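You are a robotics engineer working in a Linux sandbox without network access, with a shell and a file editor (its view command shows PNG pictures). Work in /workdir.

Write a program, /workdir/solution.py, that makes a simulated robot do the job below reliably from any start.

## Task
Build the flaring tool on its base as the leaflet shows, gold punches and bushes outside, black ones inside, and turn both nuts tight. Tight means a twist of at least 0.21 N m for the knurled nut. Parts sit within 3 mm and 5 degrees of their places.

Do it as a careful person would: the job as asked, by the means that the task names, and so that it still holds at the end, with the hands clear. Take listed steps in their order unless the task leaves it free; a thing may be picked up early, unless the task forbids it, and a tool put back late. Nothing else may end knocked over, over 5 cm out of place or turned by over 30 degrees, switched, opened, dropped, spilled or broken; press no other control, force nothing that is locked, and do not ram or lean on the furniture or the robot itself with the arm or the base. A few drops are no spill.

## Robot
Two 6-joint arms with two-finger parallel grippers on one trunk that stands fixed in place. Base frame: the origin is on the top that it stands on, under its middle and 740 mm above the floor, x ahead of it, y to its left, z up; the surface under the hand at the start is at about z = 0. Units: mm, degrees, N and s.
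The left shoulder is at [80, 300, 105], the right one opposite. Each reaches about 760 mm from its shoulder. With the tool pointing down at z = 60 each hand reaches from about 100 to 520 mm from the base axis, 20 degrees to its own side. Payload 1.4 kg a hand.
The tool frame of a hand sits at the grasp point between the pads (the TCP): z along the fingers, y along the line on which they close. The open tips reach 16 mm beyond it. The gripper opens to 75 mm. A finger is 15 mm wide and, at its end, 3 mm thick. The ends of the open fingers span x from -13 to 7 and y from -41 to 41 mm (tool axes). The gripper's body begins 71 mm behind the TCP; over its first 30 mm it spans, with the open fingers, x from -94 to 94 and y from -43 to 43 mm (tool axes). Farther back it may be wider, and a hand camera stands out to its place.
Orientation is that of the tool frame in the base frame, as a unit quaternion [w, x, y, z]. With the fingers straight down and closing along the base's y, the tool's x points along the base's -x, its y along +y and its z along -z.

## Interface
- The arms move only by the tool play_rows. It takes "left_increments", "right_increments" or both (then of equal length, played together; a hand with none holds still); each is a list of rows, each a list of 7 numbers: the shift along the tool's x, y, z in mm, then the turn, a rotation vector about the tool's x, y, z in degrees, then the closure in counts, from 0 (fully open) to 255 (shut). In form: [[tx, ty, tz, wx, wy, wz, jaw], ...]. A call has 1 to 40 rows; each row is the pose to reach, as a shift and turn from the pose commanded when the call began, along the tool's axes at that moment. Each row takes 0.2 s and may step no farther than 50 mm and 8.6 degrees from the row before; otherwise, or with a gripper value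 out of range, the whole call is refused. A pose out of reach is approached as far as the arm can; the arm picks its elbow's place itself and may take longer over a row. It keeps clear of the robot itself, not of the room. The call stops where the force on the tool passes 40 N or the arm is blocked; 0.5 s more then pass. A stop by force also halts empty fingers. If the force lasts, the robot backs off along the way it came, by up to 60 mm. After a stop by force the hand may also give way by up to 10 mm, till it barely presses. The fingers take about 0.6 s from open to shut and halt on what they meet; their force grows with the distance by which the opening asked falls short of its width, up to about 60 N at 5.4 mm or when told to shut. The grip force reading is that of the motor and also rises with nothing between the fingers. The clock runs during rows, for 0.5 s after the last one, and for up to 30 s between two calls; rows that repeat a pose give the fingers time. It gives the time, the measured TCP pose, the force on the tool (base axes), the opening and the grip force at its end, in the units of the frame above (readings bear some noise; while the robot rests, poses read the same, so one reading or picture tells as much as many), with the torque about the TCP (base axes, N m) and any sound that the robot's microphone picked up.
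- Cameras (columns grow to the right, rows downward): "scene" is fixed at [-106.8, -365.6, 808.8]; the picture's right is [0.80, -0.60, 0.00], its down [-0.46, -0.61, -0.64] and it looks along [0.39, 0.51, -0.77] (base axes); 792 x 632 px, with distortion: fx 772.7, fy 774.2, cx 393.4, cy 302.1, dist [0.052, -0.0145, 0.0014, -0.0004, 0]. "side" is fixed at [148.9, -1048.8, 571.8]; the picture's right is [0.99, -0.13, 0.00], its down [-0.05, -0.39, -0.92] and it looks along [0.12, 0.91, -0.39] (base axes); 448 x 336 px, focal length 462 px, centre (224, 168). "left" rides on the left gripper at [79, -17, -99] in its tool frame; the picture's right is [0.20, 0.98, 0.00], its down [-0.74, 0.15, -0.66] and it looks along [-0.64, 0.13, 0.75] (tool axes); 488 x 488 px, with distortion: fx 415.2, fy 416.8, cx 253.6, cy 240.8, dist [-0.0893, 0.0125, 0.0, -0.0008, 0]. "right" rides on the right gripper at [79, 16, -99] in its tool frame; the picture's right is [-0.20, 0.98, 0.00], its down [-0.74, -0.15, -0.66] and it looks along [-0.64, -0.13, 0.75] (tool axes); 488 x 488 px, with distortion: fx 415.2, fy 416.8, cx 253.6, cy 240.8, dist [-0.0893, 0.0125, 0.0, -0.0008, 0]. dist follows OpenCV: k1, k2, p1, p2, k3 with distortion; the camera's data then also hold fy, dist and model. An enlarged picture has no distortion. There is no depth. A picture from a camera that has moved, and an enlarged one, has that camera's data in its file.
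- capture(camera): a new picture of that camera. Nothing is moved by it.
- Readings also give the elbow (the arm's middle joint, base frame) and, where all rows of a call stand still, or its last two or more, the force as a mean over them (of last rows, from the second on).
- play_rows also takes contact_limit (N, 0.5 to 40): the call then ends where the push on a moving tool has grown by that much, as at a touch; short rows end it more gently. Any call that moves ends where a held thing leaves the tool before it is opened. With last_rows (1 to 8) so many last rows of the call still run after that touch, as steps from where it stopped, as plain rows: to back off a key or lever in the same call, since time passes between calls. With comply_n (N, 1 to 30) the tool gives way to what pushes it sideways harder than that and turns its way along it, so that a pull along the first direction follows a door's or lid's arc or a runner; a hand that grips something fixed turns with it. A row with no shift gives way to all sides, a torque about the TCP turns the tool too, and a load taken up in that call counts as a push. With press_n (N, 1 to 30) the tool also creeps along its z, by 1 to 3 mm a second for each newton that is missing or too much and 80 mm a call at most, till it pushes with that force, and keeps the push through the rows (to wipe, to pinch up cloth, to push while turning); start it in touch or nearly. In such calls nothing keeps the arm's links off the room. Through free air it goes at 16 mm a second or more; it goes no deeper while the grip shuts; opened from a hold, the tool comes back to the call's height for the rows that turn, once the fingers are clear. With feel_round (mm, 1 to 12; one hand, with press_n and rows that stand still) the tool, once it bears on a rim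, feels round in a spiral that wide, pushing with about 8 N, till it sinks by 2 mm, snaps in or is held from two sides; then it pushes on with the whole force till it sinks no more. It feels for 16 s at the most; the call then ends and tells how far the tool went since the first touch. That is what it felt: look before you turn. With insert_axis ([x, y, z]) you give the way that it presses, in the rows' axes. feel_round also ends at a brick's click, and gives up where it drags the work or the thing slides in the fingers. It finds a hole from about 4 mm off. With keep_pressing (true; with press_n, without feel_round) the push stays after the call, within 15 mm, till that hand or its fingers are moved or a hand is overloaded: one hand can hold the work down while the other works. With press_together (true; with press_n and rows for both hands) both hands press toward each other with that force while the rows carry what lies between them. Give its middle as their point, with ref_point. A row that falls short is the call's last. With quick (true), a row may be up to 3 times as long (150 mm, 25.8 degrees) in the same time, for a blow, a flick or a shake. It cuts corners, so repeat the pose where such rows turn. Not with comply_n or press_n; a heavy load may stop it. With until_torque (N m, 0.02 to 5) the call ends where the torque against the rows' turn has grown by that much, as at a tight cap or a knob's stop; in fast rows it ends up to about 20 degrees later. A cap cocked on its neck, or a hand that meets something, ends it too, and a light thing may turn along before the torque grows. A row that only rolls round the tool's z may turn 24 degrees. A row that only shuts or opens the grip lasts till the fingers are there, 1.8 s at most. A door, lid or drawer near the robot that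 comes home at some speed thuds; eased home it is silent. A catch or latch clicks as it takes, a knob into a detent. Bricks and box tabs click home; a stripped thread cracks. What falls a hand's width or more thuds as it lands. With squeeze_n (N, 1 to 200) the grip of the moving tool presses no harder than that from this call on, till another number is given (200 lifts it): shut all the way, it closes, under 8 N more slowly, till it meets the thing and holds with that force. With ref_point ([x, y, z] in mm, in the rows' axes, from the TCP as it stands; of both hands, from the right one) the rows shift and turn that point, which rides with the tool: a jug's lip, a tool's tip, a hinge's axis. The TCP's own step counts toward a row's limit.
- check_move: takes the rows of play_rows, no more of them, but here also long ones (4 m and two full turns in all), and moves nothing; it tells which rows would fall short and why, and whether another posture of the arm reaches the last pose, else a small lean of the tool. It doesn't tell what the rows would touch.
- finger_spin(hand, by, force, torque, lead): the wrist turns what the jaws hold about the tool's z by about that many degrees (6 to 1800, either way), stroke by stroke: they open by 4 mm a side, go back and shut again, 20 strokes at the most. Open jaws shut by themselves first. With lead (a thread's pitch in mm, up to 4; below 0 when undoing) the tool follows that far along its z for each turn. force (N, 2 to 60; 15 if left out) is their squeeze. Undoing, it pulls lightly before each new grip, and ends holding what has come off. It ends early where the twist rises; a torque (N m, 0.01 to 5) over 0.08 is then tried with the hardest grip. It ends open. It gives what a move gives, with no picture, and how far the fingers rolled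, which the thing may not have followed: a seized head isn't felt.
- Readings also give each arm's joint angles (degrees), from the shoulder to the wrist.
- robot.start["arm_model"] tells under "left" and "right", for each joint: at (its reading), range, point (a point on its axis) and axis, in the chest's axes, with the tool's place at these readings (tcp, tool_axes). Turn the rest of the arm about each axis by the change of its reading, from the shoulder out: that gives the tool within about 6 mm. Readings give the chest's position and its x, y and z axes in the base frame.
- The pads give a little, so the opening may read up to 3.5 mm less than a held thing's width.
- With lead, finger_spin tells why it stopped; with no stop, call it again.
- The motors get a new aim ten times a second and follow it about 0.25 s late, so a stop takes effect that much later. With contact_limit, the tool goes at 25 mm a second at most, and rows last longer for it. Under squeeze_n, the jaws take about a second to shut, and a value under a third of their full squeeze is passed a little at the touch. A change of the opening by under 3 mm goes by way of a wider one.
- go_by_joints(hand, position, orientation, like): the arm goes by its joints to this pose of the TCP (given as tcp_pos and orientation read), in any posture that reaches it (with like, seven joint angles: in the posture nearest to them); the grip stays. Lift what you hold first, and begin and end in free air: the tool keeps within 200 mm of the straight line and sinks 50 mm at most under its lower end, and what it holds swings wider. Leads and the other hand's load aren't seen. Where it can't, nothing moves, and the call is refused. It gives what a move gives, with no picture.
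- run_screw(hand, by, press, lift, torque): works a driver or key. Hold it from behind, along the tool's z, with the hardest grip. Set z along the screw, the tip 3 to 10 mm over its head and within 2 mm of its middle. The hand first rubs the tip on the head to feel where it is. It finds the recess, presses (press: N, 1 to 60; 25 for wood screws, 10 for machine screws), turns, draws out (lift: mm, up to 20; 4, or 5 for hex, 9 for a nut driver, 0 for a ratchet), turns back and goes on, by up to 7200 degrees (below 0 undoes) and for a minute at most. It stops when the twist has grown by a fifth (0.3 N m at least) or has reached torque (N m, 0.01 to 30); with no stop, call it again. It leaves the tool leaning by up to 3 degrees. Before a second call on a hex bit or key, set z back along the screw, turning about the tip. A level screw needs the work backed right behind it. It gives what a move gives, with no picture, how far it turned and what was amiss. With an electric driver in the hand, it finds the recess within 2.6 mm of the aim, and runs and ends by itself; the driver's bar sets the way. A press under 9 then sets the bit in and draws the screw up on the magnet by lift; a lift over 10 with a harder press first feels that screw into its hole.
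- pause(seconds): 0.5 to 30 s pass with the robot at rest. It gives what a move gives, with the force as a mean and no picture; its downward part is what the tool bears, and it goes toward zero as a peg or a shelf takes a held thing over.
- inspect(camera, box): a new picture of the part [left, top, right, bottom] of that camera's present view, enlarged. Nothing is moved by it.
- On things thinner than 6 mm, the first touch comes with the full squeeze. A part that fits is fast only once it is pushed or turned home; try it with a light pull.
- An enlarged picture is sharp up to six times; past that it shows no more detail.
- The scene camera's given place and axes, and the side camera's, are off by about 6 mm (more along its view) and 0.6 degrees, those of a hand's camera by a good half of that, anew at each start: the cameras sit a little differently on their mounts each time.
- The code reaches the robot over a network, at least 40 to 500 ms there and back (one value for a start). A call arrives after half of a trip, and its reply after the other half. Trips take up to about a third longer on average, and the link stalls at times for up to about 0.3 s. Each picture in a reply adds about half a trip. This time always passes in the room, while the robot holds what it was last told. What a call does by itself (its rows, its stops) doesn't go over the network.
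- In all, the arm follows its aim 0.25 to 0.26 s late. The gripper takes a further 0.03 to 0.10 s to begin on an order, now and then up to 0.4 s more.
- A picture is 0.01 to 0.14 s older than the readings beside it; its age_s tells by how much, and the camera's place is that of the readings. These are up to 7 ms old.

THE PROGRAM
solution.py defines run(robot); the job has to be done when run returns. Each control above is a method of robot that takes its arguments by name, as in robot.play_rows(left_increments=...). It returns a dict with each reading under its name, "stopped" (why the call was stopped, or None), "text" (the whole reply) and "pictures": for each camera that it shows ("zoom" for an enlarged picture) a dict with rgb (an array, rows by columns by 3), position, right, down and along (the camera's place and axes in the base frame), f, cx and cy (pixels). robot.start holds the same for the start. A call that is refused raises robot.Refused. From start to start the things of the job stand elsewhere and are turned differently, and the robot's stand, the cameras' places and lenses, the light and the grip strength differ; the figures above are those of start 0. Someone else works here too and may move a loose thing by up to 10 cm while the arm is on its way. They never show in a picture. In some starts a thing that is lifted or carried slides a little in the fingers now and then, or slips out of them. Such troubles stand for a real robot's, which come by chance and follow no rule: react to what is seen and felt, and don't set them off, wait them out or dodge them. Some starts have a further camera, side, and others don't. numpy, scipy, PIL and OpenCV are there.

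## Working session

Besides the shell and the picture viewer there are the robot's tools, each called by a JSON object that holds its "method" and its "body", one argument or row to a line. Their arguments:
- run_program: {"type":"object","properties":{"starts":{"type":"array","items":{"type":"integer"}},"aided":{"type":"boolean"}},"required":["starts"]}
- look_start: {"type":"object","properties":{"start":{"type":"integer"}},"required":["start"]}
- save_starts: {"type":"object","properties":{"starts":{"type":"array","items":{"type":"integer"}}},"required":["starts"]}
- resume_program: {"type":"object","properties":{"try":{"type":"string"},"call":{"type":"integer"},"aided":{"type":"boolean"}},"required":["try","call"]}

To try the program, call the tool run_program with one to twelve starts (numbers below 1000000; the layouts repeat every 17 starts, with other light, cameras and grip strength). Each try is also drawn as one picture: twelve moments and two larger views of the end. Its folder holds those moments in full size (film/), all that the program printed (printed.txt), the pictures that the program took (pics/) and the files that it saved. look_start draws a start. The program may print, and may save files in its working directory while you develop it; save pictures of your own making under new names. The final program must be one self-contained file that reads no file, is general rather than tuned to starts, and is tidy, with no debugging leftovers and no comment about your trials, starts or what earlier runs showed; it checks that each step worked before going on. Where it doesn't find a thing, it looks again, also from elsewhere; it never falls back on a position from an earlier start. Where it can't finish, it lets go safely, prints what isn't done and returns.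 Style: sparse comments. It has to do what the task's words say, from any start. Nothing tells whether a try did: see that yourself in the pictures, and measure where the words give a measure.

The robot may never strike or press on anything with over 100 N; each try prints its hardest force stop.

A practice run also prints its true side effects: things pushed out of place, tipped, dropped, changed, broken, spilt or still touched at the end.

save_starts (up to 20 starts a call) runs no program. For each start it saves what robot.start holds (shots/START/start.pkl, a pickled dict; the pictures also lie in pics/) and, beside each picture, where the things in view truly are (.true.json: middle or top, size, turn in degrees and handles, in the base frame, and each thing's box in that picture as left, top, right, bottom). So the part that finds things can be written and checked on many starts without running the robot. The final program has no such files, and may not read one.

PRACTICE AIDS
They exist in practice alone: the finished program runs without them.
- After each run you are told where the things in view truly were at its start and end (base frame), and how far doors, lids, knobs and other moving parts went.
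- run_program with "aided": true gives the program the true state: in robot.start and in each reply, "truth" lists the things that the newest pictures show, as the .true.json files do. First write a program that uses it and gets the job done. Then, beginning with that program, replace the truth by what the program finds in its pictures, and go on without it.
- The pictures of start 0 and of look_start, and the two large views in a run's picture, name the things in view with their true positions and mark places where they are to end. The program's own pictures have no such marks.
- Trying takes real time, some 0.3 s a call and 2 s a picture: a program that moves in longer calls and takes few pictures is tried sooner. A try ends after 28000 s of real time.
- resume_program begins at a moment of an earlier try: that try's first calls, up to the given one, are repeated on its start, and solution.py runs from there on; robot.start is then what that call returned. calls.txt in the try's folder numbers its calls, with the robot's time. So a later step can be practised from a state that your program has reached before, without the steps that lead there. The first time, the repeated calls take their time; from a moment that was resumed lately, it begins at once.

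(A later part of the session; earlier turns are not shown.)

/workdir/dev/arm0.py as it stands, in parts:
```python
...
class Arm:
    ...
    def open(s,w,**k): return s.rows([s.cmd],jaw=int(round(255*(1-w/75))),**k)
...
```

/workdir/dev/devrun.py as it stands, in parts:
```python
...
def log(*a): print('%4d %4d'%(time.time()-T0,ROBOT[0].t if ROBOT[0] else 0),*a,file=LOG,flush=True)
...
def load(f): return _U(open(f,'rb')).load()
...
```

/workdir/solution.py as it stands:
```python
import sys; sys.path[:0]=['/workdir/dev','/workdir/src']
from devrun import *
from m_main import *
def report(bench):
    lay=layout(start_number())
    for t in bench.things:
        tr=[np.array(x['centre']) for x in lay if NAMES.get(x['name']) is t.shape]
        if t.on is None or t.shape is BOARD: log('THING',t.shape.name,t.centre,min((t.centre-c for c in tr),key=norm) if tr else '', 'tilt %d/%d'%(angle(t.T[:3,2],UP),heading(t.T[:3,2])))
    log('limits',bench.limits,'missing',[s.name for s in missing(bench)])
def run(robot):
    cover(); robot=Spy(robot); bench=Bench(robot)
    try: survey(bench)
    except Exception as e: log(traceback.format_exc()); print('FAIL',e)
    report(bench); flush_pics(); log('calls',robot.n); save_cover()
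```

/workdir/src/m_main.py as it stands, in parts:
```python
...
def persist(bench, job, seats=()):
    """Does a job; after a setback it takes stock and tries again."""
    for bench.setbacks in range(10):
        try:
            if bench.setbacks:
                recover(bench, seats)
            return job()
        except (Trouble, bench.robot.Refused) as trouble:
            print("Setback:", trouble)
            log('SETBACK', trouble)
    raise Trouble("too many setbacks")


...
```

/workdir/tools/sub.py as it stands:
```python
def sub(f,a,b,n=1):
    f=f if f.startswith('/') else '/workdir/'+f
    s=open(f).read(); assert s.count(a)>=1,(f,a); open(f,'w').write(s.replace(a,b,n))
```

{"method": "run_program", "body": {
  "starts": [102,108,109,117,88]
}}

```text
start 102: the program ran to its end; ended at 190 s after 83 calls; force stops 0; side effects: none; picture: runs/036_start102/film.png
truly, at the start (base frame, mm): tool base middle [255.0, 111.0, 58.0], turned 150.0 degrees; die plate middle [218.0, -187.0, 7.0], turned -87.0 degrees; punch plate middle [448.0, 133.0, 7.0], turned -119.0 degrees; backing plate middle [509.0, -121.0, 26.0], turned -77.0 degrees; gold die bush middle [317.0, 458.0, 34.0], turned -90.0 degrees; gold punch middle [554.0, 218.0, 5.0], turned -71.0 degrees; black die bush middle [317.0, 354.0, 34.0], turned -90.0 degrees; black punch middle [231.0, 313.0, 5.0], turned -57.0 degrees; black die bush middle [317.0, 302.0, 34.0], turned -90.0 degrees; black punch middle [549.0, 372.0, 5.0], turned 14.0 degrees; gold die bush middle [317.0, 406.0, 34.0], turned -90.0 degrees; gold punch middle [339.0, 246.0, 5.0], turned -134.0 degrees; dowel pin middle [277.0, 246.0, 20.0], turned -29.0 degrees; brass collar middle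 [421.0, 406.0, 40.0], turned -90.0 degrees; die spring middle [473.0, 406.0, 54.0], turned -90.0 degrees; dowel pin middle [324.0, 510.0, 20.0], turned 60.0 degrees
truly, at the end (base frame, mm): tool base middle [255.0, 111.0, 58.0], turned 150.0 degrees; die plate middle [218.0, -187.0, 7.0], turned -87.0 degrees; punch plate middle [448.0, 133.0, 7.0], turned -119.0 degrees; backing plate middle [509.0, -121.0, 26.0], turned -77.0 degrees; gold die bush middle [317.0, 458.0, 34.0], turned -90.0 degrees; gold punch middle [554.0, 218.0, 5.0], turned -71.0 degrees; black die bush middle [317.0, 354.0, 34.0], turned -90.0 degrees; black punch middle [231.0, 313.0, 5.0], turned -57.0 degrees; black die bush middle [317.0, 302.0, 34.0], turned -90.0 degrees; black punch middle [549.0, 372.0, 5.0], turned 14.0 degrees; gold die bush middle [317.0, 406.0, 34.0], turned -90.0 degrees; gold punch middle [339.0, 246.0, 5.0], turned -134.0 degrees; dowel pin middle [277.0, 246.0, 20.0], turned -29.0 degrees; brass collar middle [421.0, 406.0, 40.0], turned -90.0 degrees; die spring middle [473.0, 406.0, 54.0], turned -90.0 degrees; dowel pin middle [324.0, 510.0, 20.0], turned 60.0 degrees

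start 108: the program ran to its end; ended at 178 s after 76 calls; force stops 0; side effects: none; picture: runs/036_start108/film.png
truly, at the start (base frame, mm): tool base middle [314.0, 98.0, 58.0], turned -102.0 degrees; die plate middle [247.0, -341.0, 15.0], turned 138.0 degrees; punch plate middle [378.0, -262.0, 29.0], turned -78.0 degrees; backing plate middle [462.0, -245.0, 26.0], turned -78.0 degrees; gold die bush middle [267.0, 408.0, 34.0], turned -90.0 degrees; gold punch middle [267.0, -106.0, 5.0], turned 79.0 degrees; black die bush middle [267.0, 304.0, 34.0], turned -90.0 degrees; black punch middle [468.0, 190.0, 5.0], turned -59.0 degrees; black die bush middle [267.0, 252.0, 34.0], turned -90.0 degrees; black punch middle [172.0, 102.0, 5.0], turned -6.0 degrees; gold die bush middle [267.0, 356.0, 34.0], turned -90.0 degrees; gold punch middle [440.0, 55.0, 5.0], turned 62.0 degrees; dowel pin middle [459.0, 468.0, 20.0], turned -150.0 degrees; brass collar middle [371.0, 356.0, 40.0], turned -90.0 degrees; die spring middle [423.0, 356.0, 54.0], turned -90.0 degrees; dowel pin middle [195.0, 256.0, 20.0], turned 136.0 degrees
truly, at the end (base frame, mm): tool base middle [314.0, 98.0, 58.0], turned -102.0 degrees; die plate middle [247.0, -341.0, 15.0], turned 138.0 degrees; punch plate middle [378.0, -262.0, 29.0], turned -78.0 degrees; backing plate middle [462.0, -245.0, 26.0], turned -78.0 degrees; gold die bush middle [267.0, 408.0, 34.0], turned -90.0 degrees; gold punch middle [267.0, -106.0, 5.0], turned 79.0 degrees; black die bush middle [267.0, 304.0, 34.0], turned -90.0 degrees; black die bush middle [267.0, 252.0, 34.0], turned -90.0 degrees; black punch middle [172.0, 102.0, 5.0], turned -6.0 degrees; gold die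 bush middle [267.0, 356.0, 34.0], turned -90.0 degrees; gold punch middle [440.0, 55.0, 5.0], turned 62.0 degrees; dowel pin middle [459.0, 468.0, 20.0], turned -150.0 degrees; brass collar middle [371.0, 356.0, 40.0], turned -90.0 degrees; die spring middle [423.0, 356.0, 54.0], turned -90.0 degrees; dowel pin middle [195.0, 256.0, 20.0], turned 136.0 degrees; brass collar middle [371.0, 304.0, 40.0], turned -90.0 degrees

start 109: the program ran to its end; ended at 371 s after 155 calls; force stops 0; side effects: none; picture: runs/036_start109/film.png
truly, at the start (base frame, mm): tool base middle [457.0, 64.0, 58.0], turned 100.0 degrees; die plate middle [275.0, -226.0, 13.0], turned -108.0 degrees; punch plate middle [430.0, -221.0, 29.0], turned -90.0 degrees; backing plate middle [516.0, -220.0, 26.0], turned -90.0 degrees; gold die bush middle [317.0, 458.0, 34.0], turned -90.0 degrees; gold punch middle [351.0, 148.0, 5.0], turned -88.0 degrees; black die bush middle [317.0, 354.0, 34.0], turned -90.0 degrees; black punch middle [482.0, 239.0, 5.0], turned 134.0 degrees; black die bush middle [317.0, 302.0, 34.0], turned -90.0 degrees; black punch middle [300.0, 191.0, 5.0], turned 176.0 degrees; gold die bush middle [317.0, 406.0, 34.0], turned -90.0 degrees; gold punch middle [124.0, 378.0, 5.0], turned -77.0 degrees; dowel pin middle [393.0, 499.0, 20.0], turned -114.0 degrees; brass collar middle [421.0, 406.0, 40.0], turned -90.0 degrees; die spring middle [473.0, 406.0, 54.0], turned -90.0 degrees; dowel pin middle [264.0, 510.0, 20.0], turned -141.0 degrees
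truly, at the end (base frame, mm): tool base middle [457.0, 64.0, 58.0], turned 100.0 degrees; die plate middle [275.0, -226.0, 13.0], turned -108.0 degrees; punch plate middle [430.0, -221.0, 29.0], turned -90.0 degrees; backing plate middle [516.0, -220.0, 26.0], turned -90.0 degrees; gold die bush middle [317.0, 458.0, 34.0], turned -90.0 degrees; gold punch middle [351.0, 148.0, 5.0], turned -88.0 degrees; black die bush middle [317.0, 354.0, 34.0], turned -90.0 degrees; black punch middle [482.0, 239.0, 5.0], turned 134.0 degrees; black die bush middle [317.0, 302.0, 34.0], turned -90.0 degrees; black punch middle [300.0, 191.0, 5.0], turned 176.0 degrees; gold die bush middle [317.0, 406.0, 34.0], turned -90.0 degrees; gold punch middle [124.0, 378.0, 5.0], turned -77.0 degrees; dowel pin middle [393.0, 499.0, 20.0], turned -114.0 degrees; brass collar middle [421.0, 406.0, 40.0], turned -90.0 degrees; die spring middle [473.0, 406.0, 54.0], turned -90.0 degrees; dowel pin middle [264.0, 510.0, 20.0], turned -141.0 degrees

start 117: the program ran to its end; ended at 244 s after 125 calls; force stops 0; side effects: none; picture: runs/036_start117/film.png
truly, at the start (base frame, mm): tool base middle [455.0, 166.0, 58.0], turned -85.0 degrees; die plate middle [160.0, -89.0, 7.0], turned 106.0 degrees; punch plate middle [271.0, 93.0, 7.0], turned 133.0 degrees; backing plate middle [519.0, -176.0, 26.0], turned -84.0 degrees; gold die bush middle [168.0, 400.0, 34.0], turned -95.0 degrees; gold punch middle [421.0, 528.0, 5.0], turned 46.0 degrees; black die bush middle [158.0, 297.0, 34.0], turned -95.0 degrees; black punch middle [285.0, 486.0, 5.0], turned -151.0 degrees; black die bush middle [153.0, 245.0, 34.0], turned -95.0 degrees; gold die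 bush middle [163.0, 349.0, 34.0], turned -95.0 degrees; gold punch middle [538.0, 493.0, 5.0], turned -125.0 degrees; dowel pin middle [172.0, 529.0, 20.0], turned -107.0 degrees; brass collar middle [266.0, 339.0, 40.0], turned -95.0 degrees; die spring middle [318.0, 334.0, 54.0], turned -95.0 degrees; dowel pin middle [305.0, 556.0, 20.0], turned 131.0 degrees; brass collar middle [262.0, 287.0, 40.0], turned -95.0 degrees
truly, at the end (base frame, mm): tool base middle [455.0, 166.0, 58.0], turned -85.0 degrees; die plate middle [160.0, -89.0, 7.0], turned 106.0 degrees; punch plate middle [271.0, 93.0, 7.0], turned 133.0 degrees; backing plate middle [519.0, -176.0, 26.0], turned -84.0 degrees; gold die bush middle [168.0, 400.0, 34.0], turned -95.0 degrees; gold punch middle [421.0, 528.0, 5.0], turned 46.0 degrees; black die bush middle [158.0, 297.0, 34.0], turned -95.0 degrees; black punch middle [285.0, 486.0, 5.0], turned -151.0 degrees; black die bush middle [153.0, 245.0, 34.0], turned -95.0 degrees; black punch middle [635.0, 406.0, 5.0], turned -96.0 degrees; gold die bush middle [163.0, 349.0, 34.0], turned -95.0 degrees; gold punch middle [538.0, 493.0, 5.0], turned -125.0 degrees; dowel pin middle [172.0, 529.0, 20.0], turned -107.0 degrees; brass collar middle [266.0, 339.0, 40.0], turned -95.0 degrees; die spring middle [318.0, 334.0, 54.0], turned -95.0 degrees; dowel pin middle [305.0, 556.0, 20.0], turned 131.0 degrees

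start 88: the program ran to its end; ended at 241 s after 97 calls; force stops 0; side effects: none; picture: runs/036_start88/film.png
truly, at the start (base frame, mm): tool base middle [436.0, 155.0, 58.0], turned 75.0 degrees; die plate middle [190.0, -168.0, 7.0], turned -171.0 degrees; punch plate middle [178.0, 71.0, 7.0], turned 25.0 degrees; backing plate middle [459.0, -186.0, 26.0], turned -95.0 degrees; gold die bush middle [267.0, 508.0, 34.0], turned -90.0 degrees; gold punch middle [370.0, 288.0, 5.0], turned -93.0 degrees; black die bush middle [267.0, 404.0, 34.0], turned -90.0 degrees; black punch middle [282.0, 187.0, 5.0], turned -38.0 degrees; black die bush middle [267.0, 352.0, 34.0], turned -90.0 degrees; black punch middle [233.0, 175.0, 5.0], turned -166.0 degrees; gold die bush middle [267.0, 456.0, 34.0], turned -90.0 degrees; gold punch middle [484.0, 525.0, 5.0], turned -152.0 degrees; dowel pin middle [188.0, 420.0, 20.0], turned -2.0 degrees; brass collar middle [371.0, 456.0, 40.0], turned -90.0 degrees; die spring middle [423.0, 456.0, 54.0], turned -90.0 degrees; dowel pin middle [241.0, 271.0, 20.0], turned 165.0 degrees
truly, at the end (base frame, mm): tool base middle [436.0, 155.0, 58.0], turned 75.0 degrees; die plate middle [190.0, -168.0, 7.0], turned -171.0 degrees; punch plate middle [178.0, 71.0, 7.0], turned 25.0 degrees; backing plate middle [459.0, -186.0, 26.0], turned -95.0 degrees; gold die bush middle [267.0, 508.0, 34.0], turned -90.0 degrees; gold punch middle [370.0, 288.0, 5.0], turned -93.0 degrees; black die bush middle [267.0, 404.0, 34.0], turned -90.0 degrees; black punch middle [282.0, 187.0, 5.0], turned -38.0 degrees; black die bush middle [267.0, 352.0, 34.0], turned -90.0 degrees; black punch middle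 [233.0, 175.0, 5.0], turned -166.0 degrees; gold die bush middle [267.0, 456.0, 34.0], turned -90.0 degrees; dowel pin middle [188.0, 420.0, 20.0], turned -2.0 degrees; brass collar middle [371.0, 456.0, 40.0], turned -90.0 degrees; die spring middle [423.0, 456.0, 54.0], turned -90.0 degrees; dowel pin middle [241.0, 271.0, 20.0], turned 165.0 degrees; brass collar middle [371.0, 404.0, 40.0], turned -90.0 degrees
```

```bash
cd /workdir; for d in runs/036*; do echo $d; grep "closely\|missing\|THING\|Error" $d/log.txt | grep -v "THING board\|THING base\|THING leaf\|THING rack" | cut -c1-150; done; ls runs/036_start102
```

```text
runs/036_start102
 202  161   missing ['dowel'] [775, 775, 520]
 215  181   missing ['dowel'] [775, 775, 520]
 218  183   missing ['dowel'] [775, 775, 520]
 222  187   missing ['dowel'] [775, 775, 520]
 224  189   missing [] [775, 775, 520]
 224  189 THING punch plate [455.  124.3   7.3] [ 7.  -8.7  0.3] tilt 0/151
 224  189 THING backing plate [ 512.3 -133.2   25.5] [  3.3 -12.2  -0.5] tilt 1/172
 224  189 THING die plate [ 218.7 -192.     6.9] [ 0.7 -5.  -0.1] tilt 0/137
 224  189 THING gold punch [562.4 207.7   5. ] [  8.4 -10.3  -0. ] tilt 82/-163
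 224  189 THING black punch [242.3 309.2   5. ] [11.3 -3.8 -0. ] tilt 82/-148
 224  189 THING black punch [560.9 362.4   5. ] [11.9 -9.6 -0. ] tilt 82/-76
 224  189 THING dowel [287.3 241.8  20. ] [10.3 -4.2  0. ] tilt 0/-66
 224  189 THING gold punch [348.9 240.2   4.8] [ 9.9 -5.8 -0.2] tilt 82/146
 224  189 THING dowel [337.4 504.5  20. ] [13.4 -5.5 -0. ] tilt 0/20
 224  189 limits [775, 775, 520] missing []
runs/036_start108
 224  162   missing ['dowel'] [725, 705, 520]
 235  177   missing [] [725, 705, 520]
 235  177 THING punch plate [ 373.2 -272.    30.5] [ -4.8 -10.    1.5] tilt 1/143
 235  177 THING backing plate [ 457.2 -257.    27.3] [ -4.8 -12.    1.3] tilt 0/178
 235  177 THING die plate [ 239.1 -349.1   17.9] [-7.9 -8.1  2.9] tilt 9/-168
 235  177 THING black punch [171.5  97.1   4.9] [-0.5 -4.9 -0.1] tilt 82/-96
 235  177 THING black punch [467.3 179.7   5.2] [ -0.7 -10.3   0.2] tilt 82/-150
 235  177 THING gold punch [438.1  45.8   4.8] [-1.9 -9.2 -0.2] tilt 83/-30
 235  177 THING gold punch [ 263.5 -112.5    4.9] [-3.5 -6.5 -0.1] tilt 82/-11
 235  177 THING dowel [196.6 250.6  20. ] [ 1.6 -5.4  0. ] tilt 0/0
 235  177 THING dowel [463.2 458.8  20. ] [ 4.2 -9.2  0. ] tilt 0/-93
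 235  177 limits [725, 705, 520] missing []
runs/036_start109
 226  163   missing ['gold punch'] [785, 785, 520]
 247  192   missing ['gold punch'] [785, 785, 520]
 250  195   missing ['gold punch'] [785, 785, 520]
 252  197   missing ['gold punch'] [785, 785, 520]
 255  200   missing ['gold punch'] [785, 785, 520]
 258  203   missing ['gold punch'] [785, 785, 520]
 261  206   missing ['gold punch'] [785, 785, 520]
 264  209   missing ['gold punch'] [785, 785, 520]
 266  212   missing ['gold punch'] [785, 785, 520]
 269  215   missing ['gold punch'] [785, 785, 520]
 272  218   missing ['gold punch'] [785, 785, 520]
 277  225   missing ['gold punch'] [785, 785, 520]
 282  232   missing ['gold punch'] [785, 785, 520]
 288  238   missing ['gold punch'] [785, 785, 520]
 291  242   missing ['gold punch'] [785, 785, 520]
 298  249   missing ['gold punch'] [785, 785, 520]
 302  254   missing ['gold punch'] [785, 785, 520]
 311  264   missing ['gold punch'] [785, 785, 520]
 316  272   missing ['gold punch'] [785, 785, 520]
 321  280   missing ['gold punch'] [785, 785, 520]
 326  288   missing ['gold punch'] [785, 785, 520]
 328  291   missing ['gold punch'] [785, 785, 520]
 333  298   missing ['gold punch'] [785, 785, 520]
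 336  301   missing ['gold punch'] [785, 785, 520]
 339  305   missing ['gold punch'] [785, 785, 520]
 343  308   missing ['gold punch'] [785, 785, 520]
 349  316   missing ['gold punch'] [785, 785, 520]
 355  324   missing ['gold punch'] [785, 785, 520]
 358  327   missing ['gold punch'] [785, 785, 520]
 361  331   missing ['gold punch'] [785, 785, 520]
 365  334   missing ['gold punch'] [785, 785, 520]
 373  343   missing ['gold punch'] [785, 785, 520]
 380  351   missing ['gold punch'] [785, 785, 520]
 388  358   missing ['gold punch'] [785, 785, 520]
 393  365   missing ['gold punch'] [785, 785, 520]
 397  370   missing [] [785, 785, 520]
 397  370 THING punch plate [ 421.5 -234.9   29.5] [ -8.5 -13.9   0.5] tilt 1/120
 397  370 THING backing plate [ 507.4 -238.1   27.5] [ -8.6 -18.1   1.5] tilt 1/161
 397  370 THING die plate [ 263.7 -235.7   15.8] [-11.3  -9.7   2.8] tilt 18/157
 397  370 THING gold punch [358.9 137.3   4.8] [  7.9 -10.7  -0.2] tilt 83/-178
 397  370 THING black punch [492.4 225.7   4.8] [ 10.4 -13.3  -0.2] tilt 83/43
 397  370 THING black punch [309.  181.6   4.8] [ 9.  -9.4 -0.2] tilt 82/85
 397  370 THING dowel [408.6 489.3  20. ] [15.6 -9.7  0. ] tilt 0/-24
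 397  370 THING dowel [279.5 503.6  20. ] [15.5 -6.4  0. ] tilt 0/-23
 397  370 THING gold punch [136.6 377.8   4.8] [12.6 -0.2 -0.2] tilt 83/-169
 397  370 limits [785, 785, 520] missing []
runs/036_start117
 194  144   missing ['black punch'] [680, 805, 520]
 203  160   missing ['black punch'] [680, 805, 520]
 206  163   missing ['black punch'] [680, 805, 520]
 209  165   missing ['black punch'] [680, 805, 520]
 211  168   missing ['black punch'] [680, 805, 520]
 217  173   missing ['black punch'] [680, 805, 520]
 223  180   missing ['black punch'] [680, 805, 520]
 230  186   missing ['black punch'] [680, 805, 520]
 236  192   missing ['black punch'] [680, 805, 520]
 243  197   missing ['black punch'] [680, 805, 520]
 249  202   missing ['black punch'] [725, 805, 520]
 255  209   missing ['black punch'] [725, 805, 520]
 259  214   missing ['black punch'] [725, 805, 520]
 262  216   missing ['black punch'] [725, 805, 520]
 267  222   missing ['black punch'] [725, 805, 520]
 269  224   missing ['black punch'] [725, 805, 520]
 274  230   missing ['black punch'] [725, 805, 520]
 279  237   missing ['black punch'] [725, 805, 520]
 282  240   missing ['black punch'] [725, 805, 520]
 286  244   missing [] [725, 805, 520]
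 286  244 THING punch plate [266.8  92.8   9. ] [-4.2 -0.2  2. ] tilt 1/-137
 286  244 THING backing plate [ 514.9 -180.2   25.7] [-4.1 -4.2 -0.3] tilt 0/148
 286  244 THING die plate [154.9 -89.    8. ] [-5.1  0.   1. ] tilt 0/171
 286  244 THING black punch [285.8 483.2   4.8] [ 0.8 -2.8 -0.2] tilt 83/120
 286  244 THING dowel [173.8 528.   20. ] [ 1.8 -1.   0. ] tilt 0/-47
 286  244 THING dowel [306.5 553.1  20. ] [ 1.5 -2.9  0. ] tilt 0/-54
 286  244 THING gold punch [422.1 523.9   4.9] [ 1.1 -4.1 -0.1] tilt 83/-43
 286  244 THING gold punch [537.3 487.5   4.9] [-0.7 -5.5 -0.1] tilt 84/141
 286  244 THING black punch [637.9 406.4   4.9] [352.9 -79.6  -0.1] tilt 82/173
 286  244 limits [725, 805, 520] missing []
runs/036_start88
 246  193   missing ['dowel', 'gold punch'] [745, 835, 520]
 260  212   missing ['dowel'] [745, 835, 520]
 263  216   missing ['dowel'] [745, 835, 520]
 266  219   missing ['dowel'] [745, 835, 520]
 271  227   missing ['dowel'] [745, 835, 520]
 276  234   missing ['dowel'] [745, 835, 520]
 281  240   closely dowel [184.8 422.4  19.4] 1.11 True
 281  240   missing [] [745, 835, 520]
 281  240 THING punch plate [173.1  72.2   7.8] [-4.9  1.2  0.8] tilt 1/117
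 281  240 THING backing plate [ 453.5 -187.    25.9] [-5.5 -1.  -0.1] tilt 1/173
 281  240 THING die plate [ 182.5 -165.1    9.8] [-7.5  2.9  2.8] tilt 1/-55
 281  240 THING black punch [279.5 188.8   5. ] [-2.5  1.8 -0. ] tilt 82/-129
 281  240 THING gold punch [368.2 289.7   4.9] [-1.8  1.7 -0.1] tilt 82/176
 281  240 THING black punch [230.7 177.7   4.8] [-2.3  2.7 -0.2] tilt 83/105
 281  240 THING dowel [239.3 273.7  20. ] [-1.7  2.7  0. ] tilt 0/-39
 281  240 THING gold punch [481.6 528.5   4.9] [-2.4  3.5 -0.1] tilt 83/117
 281  240 THING dowel [184.8 422.4  19.4] [-3.2  2.4 -0.6] tilt 0/-55
 281  240 limits [745, 835, 520] missing []
calls.txt
cover.txt
film
film.png
fits
log.txt
pics
printed.txt
solution.py
```

```bash
cd /workdir; PYTHONPATH=tools python3 - <<'E'
from sub import sub
sub('src/m_main.py','''        except (Trouble, bench.robot.Refused) as trouble:
            print("Setback:", trouble)
            log('SETBACK', trouble)
''','''        except Exception as trouble:
            print("Setback at %d s: %s" % (max(arm.reply["time_s"] for arm in bench.arms), trouble))
            log('SETBACK', trouble if isinstance(trouble, Trouble) else __import__('traceback').format_exc())
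''')
sub('src/m_main.py','''        except (Trouble, bench.robot.Refused) as trouble:
            print("While leaving:", trouble)''','''        except Exception as trouble:
            print("While leaving:", trouble)''')
E
python3 tools/build.py /workdir/solution.py; rm -rf old/src_037; cp -r src old/src_037; cp solution.py old/built_037.py; head -24 solution.py; tail -50 solution.py; python3 -c "
import solution; print(solution.run)"; grep -n "time_s" dev/t_dry.py; python3 -c "
import pickle,glob; s=pickle.load(open(sorted(glob.glob('shots/*/start.pkl'))[0],'rb')); print([k for k in s])"
```

```text
2414 lines; long: []
unused: []
twice: []
"""Builds the flaring tool with two arms.

The parts are found by laying their edge models on the pictures. Each arm is first calibrated against the base
and the parts block. Every part is then picked, measured in the fingers, fitted under the hand's camera and
checked in its place; at the end the nuts are turned down in turns until they stop.
"""

import copy
import functools
import itertools

import cv2
import numpy as np
from numpy.linalg import inv, norm
from scipy.spatial.transform import Rotation


# ---------------------------------------------------------------- geometry (mm, degrees)

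def shift(x=0.0, y=0.0, z=0.0):
    x, y, z = np.broadcast_arrays(x, y, z)
    T = np.tile(np.eye(4), x.shape + (1, 1))
    T[..., 0, 3], T[..., 1, 3], T[..., 2, 3] = x, y, z
    return T
        carry(bench, *plan_step(bench, empty))
    if not all(seat.thing for seat in seats):
        raise Trouble("the %s does not get to its place" % seats[0].shape.name)


def persist(bench, job, seats=()):
    """Does a job; after a setback it takes stock and tries again."""
    for bench.setbacks in range(10):
        try:
            if bench.setbacks:
                recover(bench, seats)
            return job()
        except Exception as trouble:
            print("Setback at %d s: %s" % (max(arm.reply["time_s"] for arm in bench.arms), trouble))
    raise Trouble("too many setbacks")


def leave(bench):
    """Empties the hands and folds the arms away from the tool."""
    actions = [functools.partial(action, bench, arm) for arm in bench.arms for action in (withdraw, Bench.park)]
    if bench.base:
        actions.append(lambda: bench.unveil(apply(bench.base.T, BASE.hull)))
    for action in actions:
        try:
            action()
        except Exception as trouble:
            print("While leaving:", trouble)


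def run(robot):
    bench, steps = Bench(robot), assembly_steps()
    nuts = steps[-1]

    def finish():
        fill(bench, nuts)
        tighten(bench, nuts)

    try:
        persist(bench, lambda: bench.surveyed or survey(bench))
        persist(bench, lambda: bring_near(bench))
        for seats in steps[:-1]:
            persist(bench, lambda: fill(bench, seats), seats)
        persist(bench, finish, nuts)
        print("Done: the tool is built and both nuts are tight.")
    except Trouble as trouble:
        undone = [seat.shape.name for seats in steps for seat in seats if not seat.thing]
        print("Not done (%s). Not fitted: %s. Nuts not tight: %d."
              % (trouble, ", ".join(undone) or "none", sum(not seat.tight for seat in nuts)))
    finally:
        leave(bench)
<function run at 0x7f84a4a5bce0>
34:t0=time.time(); m_main.run(r); print(n,'t',round(time.time()-t0),r.calls,round(r.r['time_s'])); print(n,'\n'.join(l for l in OUT if 'nuts' in l or 'SETB' in l or 'stroke' in l))
['stopped', 'text', 'time_s', 'left_tcp_pos', 'left_orientation', 'left_contact_force', 'left_moment', 'left_width', 'left_finger_force', 'left_joint angles', 'left_elbow', 'right_tcp_pos', 'right_orientation', 'right_contact_force', 'right_moment', 'right_width', 'right_finger_force', 'right_joint angles', 'right_elbow', 'chest position', 'chest axes', 'pictures', 'arm_model']
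```

{"method": "run_program", "body": {
  "starts": [134,126,119,125,107,110,111,112]
}}

```text
start 134: the program ran to its end; ended at 2237 s after 1239 calls; force stops 0; side effects: none; picture: runs/037_start134/film.png
truly, at the start (base frame, mm): tool base middle [455.0, 166.0, 58.0], turned -85.0 degrees; die plate middle [160.0, -89.0, 7.0], turned 106.0 degrees; punch plate middle [271.0, 93.0, 7.0], turned 133.0 degrees; backing plate middle [519.0, -176.0, 26.0], turned -84.0 degrees; gold die bush middle [168.0, 400.0, 34.0], turned -95.0 degrees; gold punch middle [421.0, 528.0, 5.0], turned 46.0 degrees; black die bush middle [158.0, 297.0, 34.0], turned -95.0 degrees; black punch middle [285.0, 486.0, 5.0], turned -151.0 degrees; black die bush middle [153.0, 245.0, 34.0], turned -95.0 degrees; gold die bush middle [163.0, 349.0, 34.0], turned -95.0 degrees; gold punch middle [538.0, 493.0, 5.0], turned -125.0 degrees; dowel pin middle [172.0, 529.0, 20.0], turned -107.0 degrees; brass collar middle [266.0, 339.0, 40.0], turned -95.0 degrees; die spring middle [318.0, 334.0, 54.0], turned -95.0 degrees; dowel pin middle [305.0, 556.0, 20.0], turned 131.0 degrees; brass collar middle [262.0, 287.0, 40.0], turned -95.0 degrees
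truly, at the end (base frame, mm): tool base middle [242.0, 13.0, 58.0], turned -138.0 degrees; die plate middle [242.0, 12.0, 29.0], turned 42.0 degrees; punch plate middle [242.0, 13.0, 77.0], turned -138.0 degrees; backing plate middle [242.0, 13.0, 98.0], turned -138.0 degrees; gold punch middle [267.0, 35.0, 74.0], turned -16.0 degrees; dowel pin middle [279.0, 46.0, 26.0], turned 72.0 degrees; brass collar middle [302.0, 66.0, 27.0], turned 88.0 degrees; die spring middle [302.0, 66.0, 51.0], turned -153.0 degrees; dowel pin middle [205.0, -21.0, 26.0], turned -18.0 degrees; brass collar middle [184.0, -41.0, 27.0], turned 73.0 degrees; die spring middle [183.0, -41.0, 51.0], turned -168.0 degrees; knurled nut middle [302.0, 67.0, 110.0], turned 85.0 degrees; knurled nut middle [183.0, -41.0, 110.0], turned -72.0 degrees; tool parts block middle [238.0, 316.0, 21.0], turned -95.0 degrees; tool plate rest middle [434.0, -185.0, 11.0], turned -84.0 degrees
Setback at 586 s: the die plate is not where it was
Setback at 1412 s: the black punch is not where it was
Done: the tool is built and both nuts are tight.

start 126: the program ran to its end; ended at 2578 s after 1427 calls; force stops 0; side effects: none; picture: runs/037_start126/film.png
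truly, at the start (base frame, mm): tool base middle [457.0, 64.0, 58.0], turned 100.0 degrees; die plate middle [275.0, -226.0, 13.0], turned -108.0 degrees; punch plate middle [430.0, -221.0, 29.0], turned -90.0 degrees; backing plate middle [516.0, -220.0, 26.0], turned -90.0 degrees; gold die bush middle [317.0, 458.0, 34.0], turned -90.0 degrees; gold punch middle [351.0, 148.0, 5.0], turned -88.0 degrees; black die bush middle [317.0, 354.0, 34.0], turned -90.0 degrees; black punch middle [482.0, 239.0, 5.0], turned 134.0 degrees; black die bush middle [317.0, 302.0, 34.0], turned -90.0 degrees; black punch middle [300.0, 191.0, 5.0], turned 176.0 degrees; gold die bush middle [317.0, 406.0, 34.0], turned -90.0 degrees; gold punch middle [124.0, 378.0, 5.0], turned -77.0 degrees; dowel pin middle [393.0, 499.0, 20.0], turned -114.0 degrees; brass collar middle [421.0, 406.0, 40.0], turned -90.0 degrees; die spring middle [473.0, 406.0, 54.0], turned -90.0 degrees; dowel pin middle [264.0, 510.0, 20.0], turned -141.0 degrees
truly, at the end (base frame, mm): tool base middle [235.0, 58.0, 58.0], turned -157.0 degrees; die plate middle [235.0, 58.0, 29.0], turned -157.0 degrees; punch plate middle [235.0, 58.0, 77.0], turned -157.0 degrees; backing plate middle [235.0, 57.0, 98.0], turned -157.0 degrees; gold punch middle [265.0, 71.0, 74.0], turned -17.0 degrees; black die bush middle [225.0, 54.0, 35.0], turned -129.0 degrees; black punch middle [245.0, 62.0, 74.0], turned -156.0 degrees; black punch middle [225.0, 54.0, 74.0], turned -34.0 degrees; brass collar middle [161.0, 27.0, 27.0], turned 143.0 degrees; die spring middle [160.0, 27.0, 51.0], turned -172.0 degrees; dowel pin middle [281.0, 77.0, 26.0], turned 134.0 degrees; brass collar middle [308.0, 88.0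, 27.0], turned -10.0 degrees; die spring middle [308.0, 88.0, 51.0], turned -127.0 degrees; knurled nut middle [161.0, 27.0, 109.0], turned 65.0 degrees; knurled nut middle [308.0, 88.0, 110.0], turned -76.0 degrees; tool parts block middle [395.0, 380.0, 21.0], turned -90.0 degrees
Setback at 474 s: the dowel is not where it was
Setback at 542 s: the dowel has tumbled
Setback at 677 s: no arm can take the dowel
Setback at 1521 s: the fingers met something beside the gold punch
Setback at 1597 s: the fingers met something beside the gold punch
Setback at 1690 s: the gold punch did not come up
Setback at 1738 s: the gold punch may not lie as it was seen
Done: the tool is built and both nuts are tight.

start 119: the program ran to its end; ended at 1661 s after 952 calls; force stops 0; side effects: none; picture: runs/037_start119/film.png
truly, at the start (base frame, mm): tool base middle [255.0, 111.0, 58.0], turned 150.0 degrees; die plate middle [218.0, -187.0, 7.0], turned -87.0 degrees; punch plate middle [448.0, 133.0, 7.0], turned -119.0 degrees; backing plate middle [509.0, -121.0, 26.0], turned -77.0 degrees; gold die bush middle [317.0, 458.0, 34.0], turned -90.0 degrees; gold punch middle [554.0, 218.0, 5.0], turned -71.0 degrees; black die bush middle [317.0, 354.0, 34.0], turned -90.0 degrees; black punch middle [231.0, 313.0, 5.0], turned -57.0 degrees; black die bush middle [317.0, 302.0, 34.0], turned -90.0 degrees; black punch middle [549.0, 372.0, 5.0], turned 14.0 degrees; gold die bush middle [317.0, 406.0, 34.0], turned -90.0 degrees; gold punch middle [339.0, 246.0, 5.0], turned -134.0 degrees; dowel pin middle [277.0, 246.0, 20.0], turned -29.0 degrees; brass collar middle [421.0, 406.0, 40.0], turned -90.0 degrees; die spring middle [473.0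, 406.0, 54.0], turned -90.0 degrees; dowel pin middle [324.0, 510.0, 20.0], turned 60.0 degrees
truly, at the end (base frame, mm): tool base middle [209.0, 90.0, 58.0], turned 172.0 degrees; die plate middle [209.0, 90.0, 29.0], turned 172.0 degrees; punch plate middle [209.0, 90.0, 77.0], turned 172.0 degrees; backing plate middle [209.0, 90.0, 98.0], turned 172.0 degrees; gold die bush middle [177.0, 95.0, 35.0], turned -158.0 degrees; gold punch middle [242.0, 85.0, 74.0], turned 3.0 degrees; black die bush middle [198.0, 92.0, 35.0], turned -142.0 degrees; black punch middle [220.0, 88.0, 74.0], turned -19.0 degrees; black die bush middle [220.0, 89.0, 35.0], turned -144.0 degrees; black punch middle [198.0, 92.0, 74.0], turned -41.0 degrees; gold die bush middle [242.0, 86.0, 35.0], turned 101.0 degrees; gold punch middle [176.0, 95.0, 74.0], turned -71.0 degrees; dowel pin middle [258.0, 83.0, 26.0], turned -130.0 degrees; brass collar middle [288.0, 79.0, 27.0], turned -142.0 degrees; die spring middle [130.0, 102.0, 51.0], turned -143.0 degrees; brass collar middle [130.0, 101.0, 27.0], turned -38.0 degrees
Done: the tool is built and both nuts are tight.

start 125: the program ran to its end; ended at 1614 s after 985 calls; force stops 0; side effects: none; picture: runs/037_start125/film.png
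truly, at the start (base frame, mm): tool base middle [314.0, 98.0, 58.0], turned -102.0 degrees; die plate middle [247.0, -341.0, 15.0], turned 138.0 degrees; punch plate middle [378.0, -262.0, 29.0], turned -78.0 degrees; backing plate middle [462.0, -245.0, 26.0], turned -78.0 degrees; gold die bush middle [267.0, 408.0, 34.0], turned -90.0 degrees; gold punch middle [267.0, -106.0, 5.0], turned 79.0 degrees; black die bush middle [267.0, 304.0, 34.0], turned -90.0 degrees; black punch middle [468.0, 190.0, 5.0], turned -59.0 degrees; black die bush middle [267.0, 252.0, 34.0], turned -90.0 degrees; black punch middle [172.0, 102.0, 5.0], turned -6.0 degrees; gold die bush middle [267.0, 356.0, 34.0], turned -90.0 degrees; gold punch middle [440.0, 55.0, 5.0], turned 62.0 degrees; dowel pin middle [459.0, 468.0, 20.0], turned -150.0 degrees; brass collar middle [371.0, 356.0, 40.0], turned -90.0 degrees; die spring middle [423.0, 356.0, 54.0], turned -90.0 degrees; dowel pin middle [195.0, 256.0, 20.0], turned 136.0 degrees
truly, at the end (base frame, mm): tool base middle [269.0, 69.0, 58.0], turned -122.0 degrees; die plate middle [270.0, 69.0, 29.0], turned -122.0 degrees; punch plate middle [270.0, 70.0, 77.0], turned 58.0 degrees; backing plate middle [270.0, 69.0, 98.0], turned 58.0 degrees; black punch middle [275.0, 79.0, 74.0], turned -161.0 degrees; gold punch middle [287.0, 97.0, 74.0], turned -131.0 degrees; brass collar middle [312.0, 137.0, 27.0], turned -122.0 degrees; die spring middle [312.0, 137.0, 51.0], turned -137.0 degrees; dowel pin middle [243.0, 27.0, 26.0], turned 134.0 degrees; brass collar middle [227.0, 2.0, 27.0], turned 73.0 degrees; die spring middle [227.0, 2.0, 51.0], turned -152.0 degrees; knurled nut middle [312.0, 137.0, 110.0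], turned 153.0 degrees; knurled nut middle [227.0, 2.0, 110.0], turned -135.0 degrees; tool parts block middle [345.0, 330.0, 21.0], turned -90.0 degrees; tool plate rest middle [378.0, -262.0, 11.0], turned -78.0 degrees
Done: the tool is built and both nuts are tight.

start 107: the program ran to its end; ended at 1874 s after 998 calls; force stops 0; side effects: none; picture: runs/037_start107/film.png
truly, at the start (base frame, mm): tool base middle [280.0, 42.0, 58.0], turned 177.0 degrees; die plate middle [286.0, -196.0, 7.0], turned 89.0 degrees; punch plate middle [399.0, -349.0, 29.0], turned -109.0 degrees; backing plate middle [481.0, -376.0, 26.0], turned -109.0 degrees; gold die bush middle [335.0, 347.0, 34.0], turned -90.0 degrees; black die bush middle [334.0, 243.0, 34.0], turned -90.0 degrees; black punch middle [136.0, 94.0, 5.0], turned -44.0 degrees; black die bush middle [334.0, 191.0, 34.0], turned -90.0 degrees; black punch middle [221.0, 197.0, 5.0], turned -127.0 degrees; gold die bush middle [334.0, 295.0, 34.0], turned -90.0 degrees; gold punch middle [557.0, 266.0, 5.0], turned -63.0 degrees; dowel pin middle [405.0, 136.0, 20.0], turned -83.0 degrees; brass collar middle [438.0, 294.0, 40.0], turned -90.0 degrees; die spring middle [490.0, 294.0, 54.0], turned -90.0 degrees; dowel pin middle [542.0, 334.0, 20.0], turned 133.0 degrees; brass collar middle [438.0, 242.0, 40.0], turned -90.0 degrees
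truly, at the end (base frame, mm): tool base middle [206.0, 8.0, 58.0], turned 142.0 degrees; die plate middle [206.0, 8.0, 29.0], turned 142.0 degrees; punch plate middle [206.0, 8.0, 77.0], turned -38.0 degrees; backing plate middle [206.0, 8.0, 98.0], turned -38.0 degrees; black die bush middle [214.0, 2.0, 35.0], turned 22.0 degrees; black punch middle [215.0, 1.0, 74.0], turned -13.0 degrees; gold die bush middle [180.0, 28.0, 35.0], turned -7.0 degrees; dowel pin middle [167.0, 39.0, 26.0], turned -150.0 degrees; brass collar middle [269.0, -41.0, 27.0], turned -142.0 degrees; die spring middle [270.0, -41.0, 51.0], turned -142.0 degrees; brass collar middle [143.0, 57.0, 27.0], turned -142.0 degrees; die spring middle [143.0, 57.0, 51.0], turned -142.0 degrees; knurled nut middle [270.0, -41.0, 110.0], turned 102.0 degrees; knurled nut middle [143.0, 57.0, 110.0], turned -143.0 degrees; tool plate rest middle [399.0, -349.0, 11.0], turned -109.0 degrees; tool parts block middle [412.0, 268.0, 21.0], turned -90.0 degrees
Done: the tool is built and both nuts are tight.

start 110: the program ran to its end; ended at 2297 s after 1505 calls; force stops 0; side effects: none; picture: runs/037_start110/film.png
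truly, at the start (base frame, mm): tool base middle [481.0, -73.0, 58.0], turned -75.0 degrees; die plate middle [217.0, -171.0, 7.0], turned -153.0 degrees; punch plate middle [375.0, -392.0, 29.0], turned -88.0 degrees; backing plate middle [461.0, -389.0, 26.0], turned -88.0 degrees; gold die bush middle [332.0, 244.0, 34.0], turned -86.0 degrees; gold punch middle [352.0, -232.0, 5.0], turned 153.0 degrees; black die bush middle [339.0, 140.0, 34.0], turned -86.0 degrees; black punch middle [392.0, 347.0, 5.0], turned -145.0 degrees; black die bush middle [342.0, 88.0, 34.0], turned -86.0 degrees; black punch middle [640.0, 213.0, 5.0], turned -157.0 degrees; gold die bush middle [335.0, 192.0, 34.0], turned -86.0 degrees; gold punch middle [245.0, 321.0, 5.0], turned 74.0 degrees; dowel pin middle [427.0, 306.0, 20.0], turned 3.0 degrees; brass collar middle [439.0, 199.0, 40.0], turned -86.0 degrees; die spring middle [491.0, 202.0, 54.0], turned -86.0 degrees; dowel pin middle [260.0, 43.0, 20.0], turned 7.0 degrees
truly, at the end (base frame, mm): tool base middle [178.0, -68.0, 58.0], turned 6.0 degrees; die plate middle [178.0, -68.0, 29.0], turned -174.0 degrees; punch plate middle [178.0, -68.0, 77.0], turned 6.0 degrees; backing plate middle [178.0, -68.0, 98.0], turned 6.0 degrees; gold die bush middle [145.0, -71.0, 35.0], turned -100.0 degrees; gold punch middle [145.0, -71.0, 74.0], turned -150.0 degrees; black die bush middle [167.0, -69.0, 35.0], turned -84.0 degrees; black die bush middle [189.0, -67.0, 35.0], turned -114.0 degrees; gold die bush middle [211.0, -64.0, 35.0], turned 156.0 degrees; brass collar middle [257.0, -60.0, 27.0], turned -129.0 degrees; die spring middle [99.0, -76.0, 51.0], turned 171.0 degrees; dowel pin middle [128.0,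 -73.0, 26.0], turned 177.0 degrees; brass collar middle [98.0, -76.0, 27.0], turned -159.0 degrees; knurled nut middle [98.0, -76.0, 110.0], turned 166.0 degrees; knurled nut middle [257.0, -60.0, 109.0], turned -179.0 degrees; tool plate rest middle [375.0, -392.0, 11.0], turned -88.0 degrees
Setback at 228 s: the die plate is not where it was
Setback at 1194 s: the black punch has tumbled
Setback at 1229 s: no arm can take the black punch
Setback at 1312 s: the black punch is not where it was
Setback at 1422 s: the black punch cannot be fitted as it is held
Done: the tool is built and both nuts are tight.

start 111: the program ran to its end; ended at 1926 s after 1053 calls; force stops 0; side effects: none; picture: runs/037_start111/film.png
truly, at the start (base frame, mm): tool base middle [387.0, 209.0, 58.0], turned -87.0 degrees; die plate middle [240.0, 70.0, 7.0], turned -97.0 degrees; punch plate middle [230.0, -228.0, 16.0], turned 134.0 degrees; backing plate middle [458.0, -185.0, 26.0], turned -90.0 degrees; gold die bush middle [267.0, 508.0, 34.0], turned -90.0 degrees; gold punch middle [380.0, 606.0, 5.0], turned 34.0 degrees; black die bush middle [267.0, 404.0, 34.0], turned -90.0 degrees; black punch middle [263.0, 321.0, 25.0], turned 47.0 degrees; black die bush middle [267.0, 352.0, 34.0], turned -90.0 degrees; black punch middle [279.0, 265.0, 5.0], turned 118.0 degrees; gold die bush middle [267.0, 456.0, 34.0], turned -90.0 degrees; gold punch middle [204.0, 305.0, 5.0], turned -44.0 degrees; dowel pin middle [301.0, 548.0, 20.0], turned -93.0 degrees; brass collar middle [371.0, 456.0, 40.0], turned -90.0 degrees; die spring middle [423.0, 456.0, 54.0], turned -90.0 degrees; dowel pin middle [497.0, 274.0, 20.0], turned -27.0 degrees
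truly, at the end (base frame, mm): tool base middle [216.0, 41.0, 58.0], turned -134.0 degrees; die plate middle [216.0, 41.0, 29.0], turned -134.0 degrees; punch plate middle [215.0, 40.0, 77.0], turned 46.0 degrees; backing plate middle [215.0, 41.0, 98.0], turned -134.0 degrees; brass collar middle [271.0, 98.0, 27.0], turned -148.0 degrees; die spring middle [271.0, 98.0, 51.0], turned -164.0 degrees; brass collar middle [160.0, -18.0, 27.0], turned 46.0 degrees; die spring middle [160.0, -17.0, 51.0], turned -179.0 degrees; knurled nut middle [271.0, 98.0, 110.0], turned 110.0 degrees; knurled nut middle [160.0, -17.0, 110.0], turned -178.0 degrees; tool parts block middle [345.0, 430.0, 21.0], turned -90.0 degrees; tool plate rest middle [377.0, -189.0, 11.0], turned -89.0 degrees
Setback at 855 s: the fingers met something beside the punch plate
Setback at 910 s: the fingers met something beside the punch plate
Done: the tool is built and both nuts are tight.

start 112: the program ran to its end; ended at 1680 s after 956 calls; force stops 0; side effects: none; picture: runs/037_start112/film.png
truly, at the start (base frame, mm): tool base middle [361.0, 112.0, 58.0], turned 50.0 degrees; die plate middle [229.0, -188.0, 7.0], turned -96.0 degrees; punch plate middle [368.0, -138.0, 13.0], turned -163.0 degrees; backing plate middle [567.0, -245.0, 26.0], turned -83.0 degrees; gold die bush middle [317.0, 458.0, 34.0], turned -90.0 degrees; gold punch middle [503.0, 171.0, 5.0], turned -64.0 degrees; black die bush middle [317.0, 354.0, 34.0], turned -90.0 degrees; black punch middle [251.0, 287.0, 5.0], turned -124.0 degrees; black die bush middle [317.0, 302.0, 34.0], turned -90.0 degrees; black punch middle [531.0, 441.0, 5.0], turned -147.0 degrees; gold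 die bush middle [317.0, 406.0, 34.0], turned -90.0 degrees; gold punch middle [337.0, 230.0, 5.0], turned -100.0 degrees; dowel pin middle [259.0, 462.0, 20.0], turned 118.0 degrees; brass collar middle [421.0, 406.0, 40.0], turned -90.0 degrees; die spring middle [473.0, 406.0, 54.0], turned -90.0 degrees; dowel pin middle [211.0, 178.0, 20.0], turned 74.0 degrees
truly, at the end (base frame, mm): tool base middle [234.0, 76.0, 58.0], turned 23.0 degrees; die plate middle [234.0, 76.0, 29.0], turned -157.0 degrees; punch plate middle [234.0, 76.0, 77.0], turned 23.0 degrees; backing plate middle [234.0, 76.0, 98.0], turned 23.0 degrees; gold punch middle [204.0, 63.0, 74.0], turned -11.0 degrees; black punch middle [224.0, 71.0, 74.0], turned -10.0 degrees; gold punch middle [265.0, 89.0, 74.0], turned -18.0 degrees; dowel pin middle [280.0, 95.0, 26.0], turned -25.0 degrees; brass collar middle [308.0, 107.0, 27.0], turned -7.0 degrees; die spring middle [307.0, 107.0, 51.0], turned -143.0 degrees; dowel pin middle [188.0, 57.0, 26.0], turned 142.0 degrees; brass collar middle [160.0, 45.0, 27.0], turned -173.0 degrees; die spring middle [160.0, 46.0, 51.0], turned -172.0 degrees; knurled nut middle [308.0, 107.0, 109.0], turned 131.0 degrees; knurled nut middle [160.0, 45.0, 110.0], turned -144.0 degrees; tool parts block middle [395.0, 380.0, 21.0], turned -90.0 degrees
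Done: the tool is built and both nuts are tight.
```

```bash
cd /workdir; ls runs/037_start126 runs/037_start126/film; tail -3 runs/037_start126/calls.txt | cut -c1-250
```

```text
runs/037_start126:
calls.txt
film
film.png
pics
printed.txt
solution.py

runs/037_start126/film:
00_0s.png
01_75s.png
02_256s.png
03_488s.png
04_707s.png
05_973s.png
06_1475s.png
07_1628s.png
08_1775s.png
09_1893s.png
10_2214s.png
11_2578s.png
1425 2573.1 s play_rows
1426 2576.3 s play_rows
1427 2577.5 s play_rows
```

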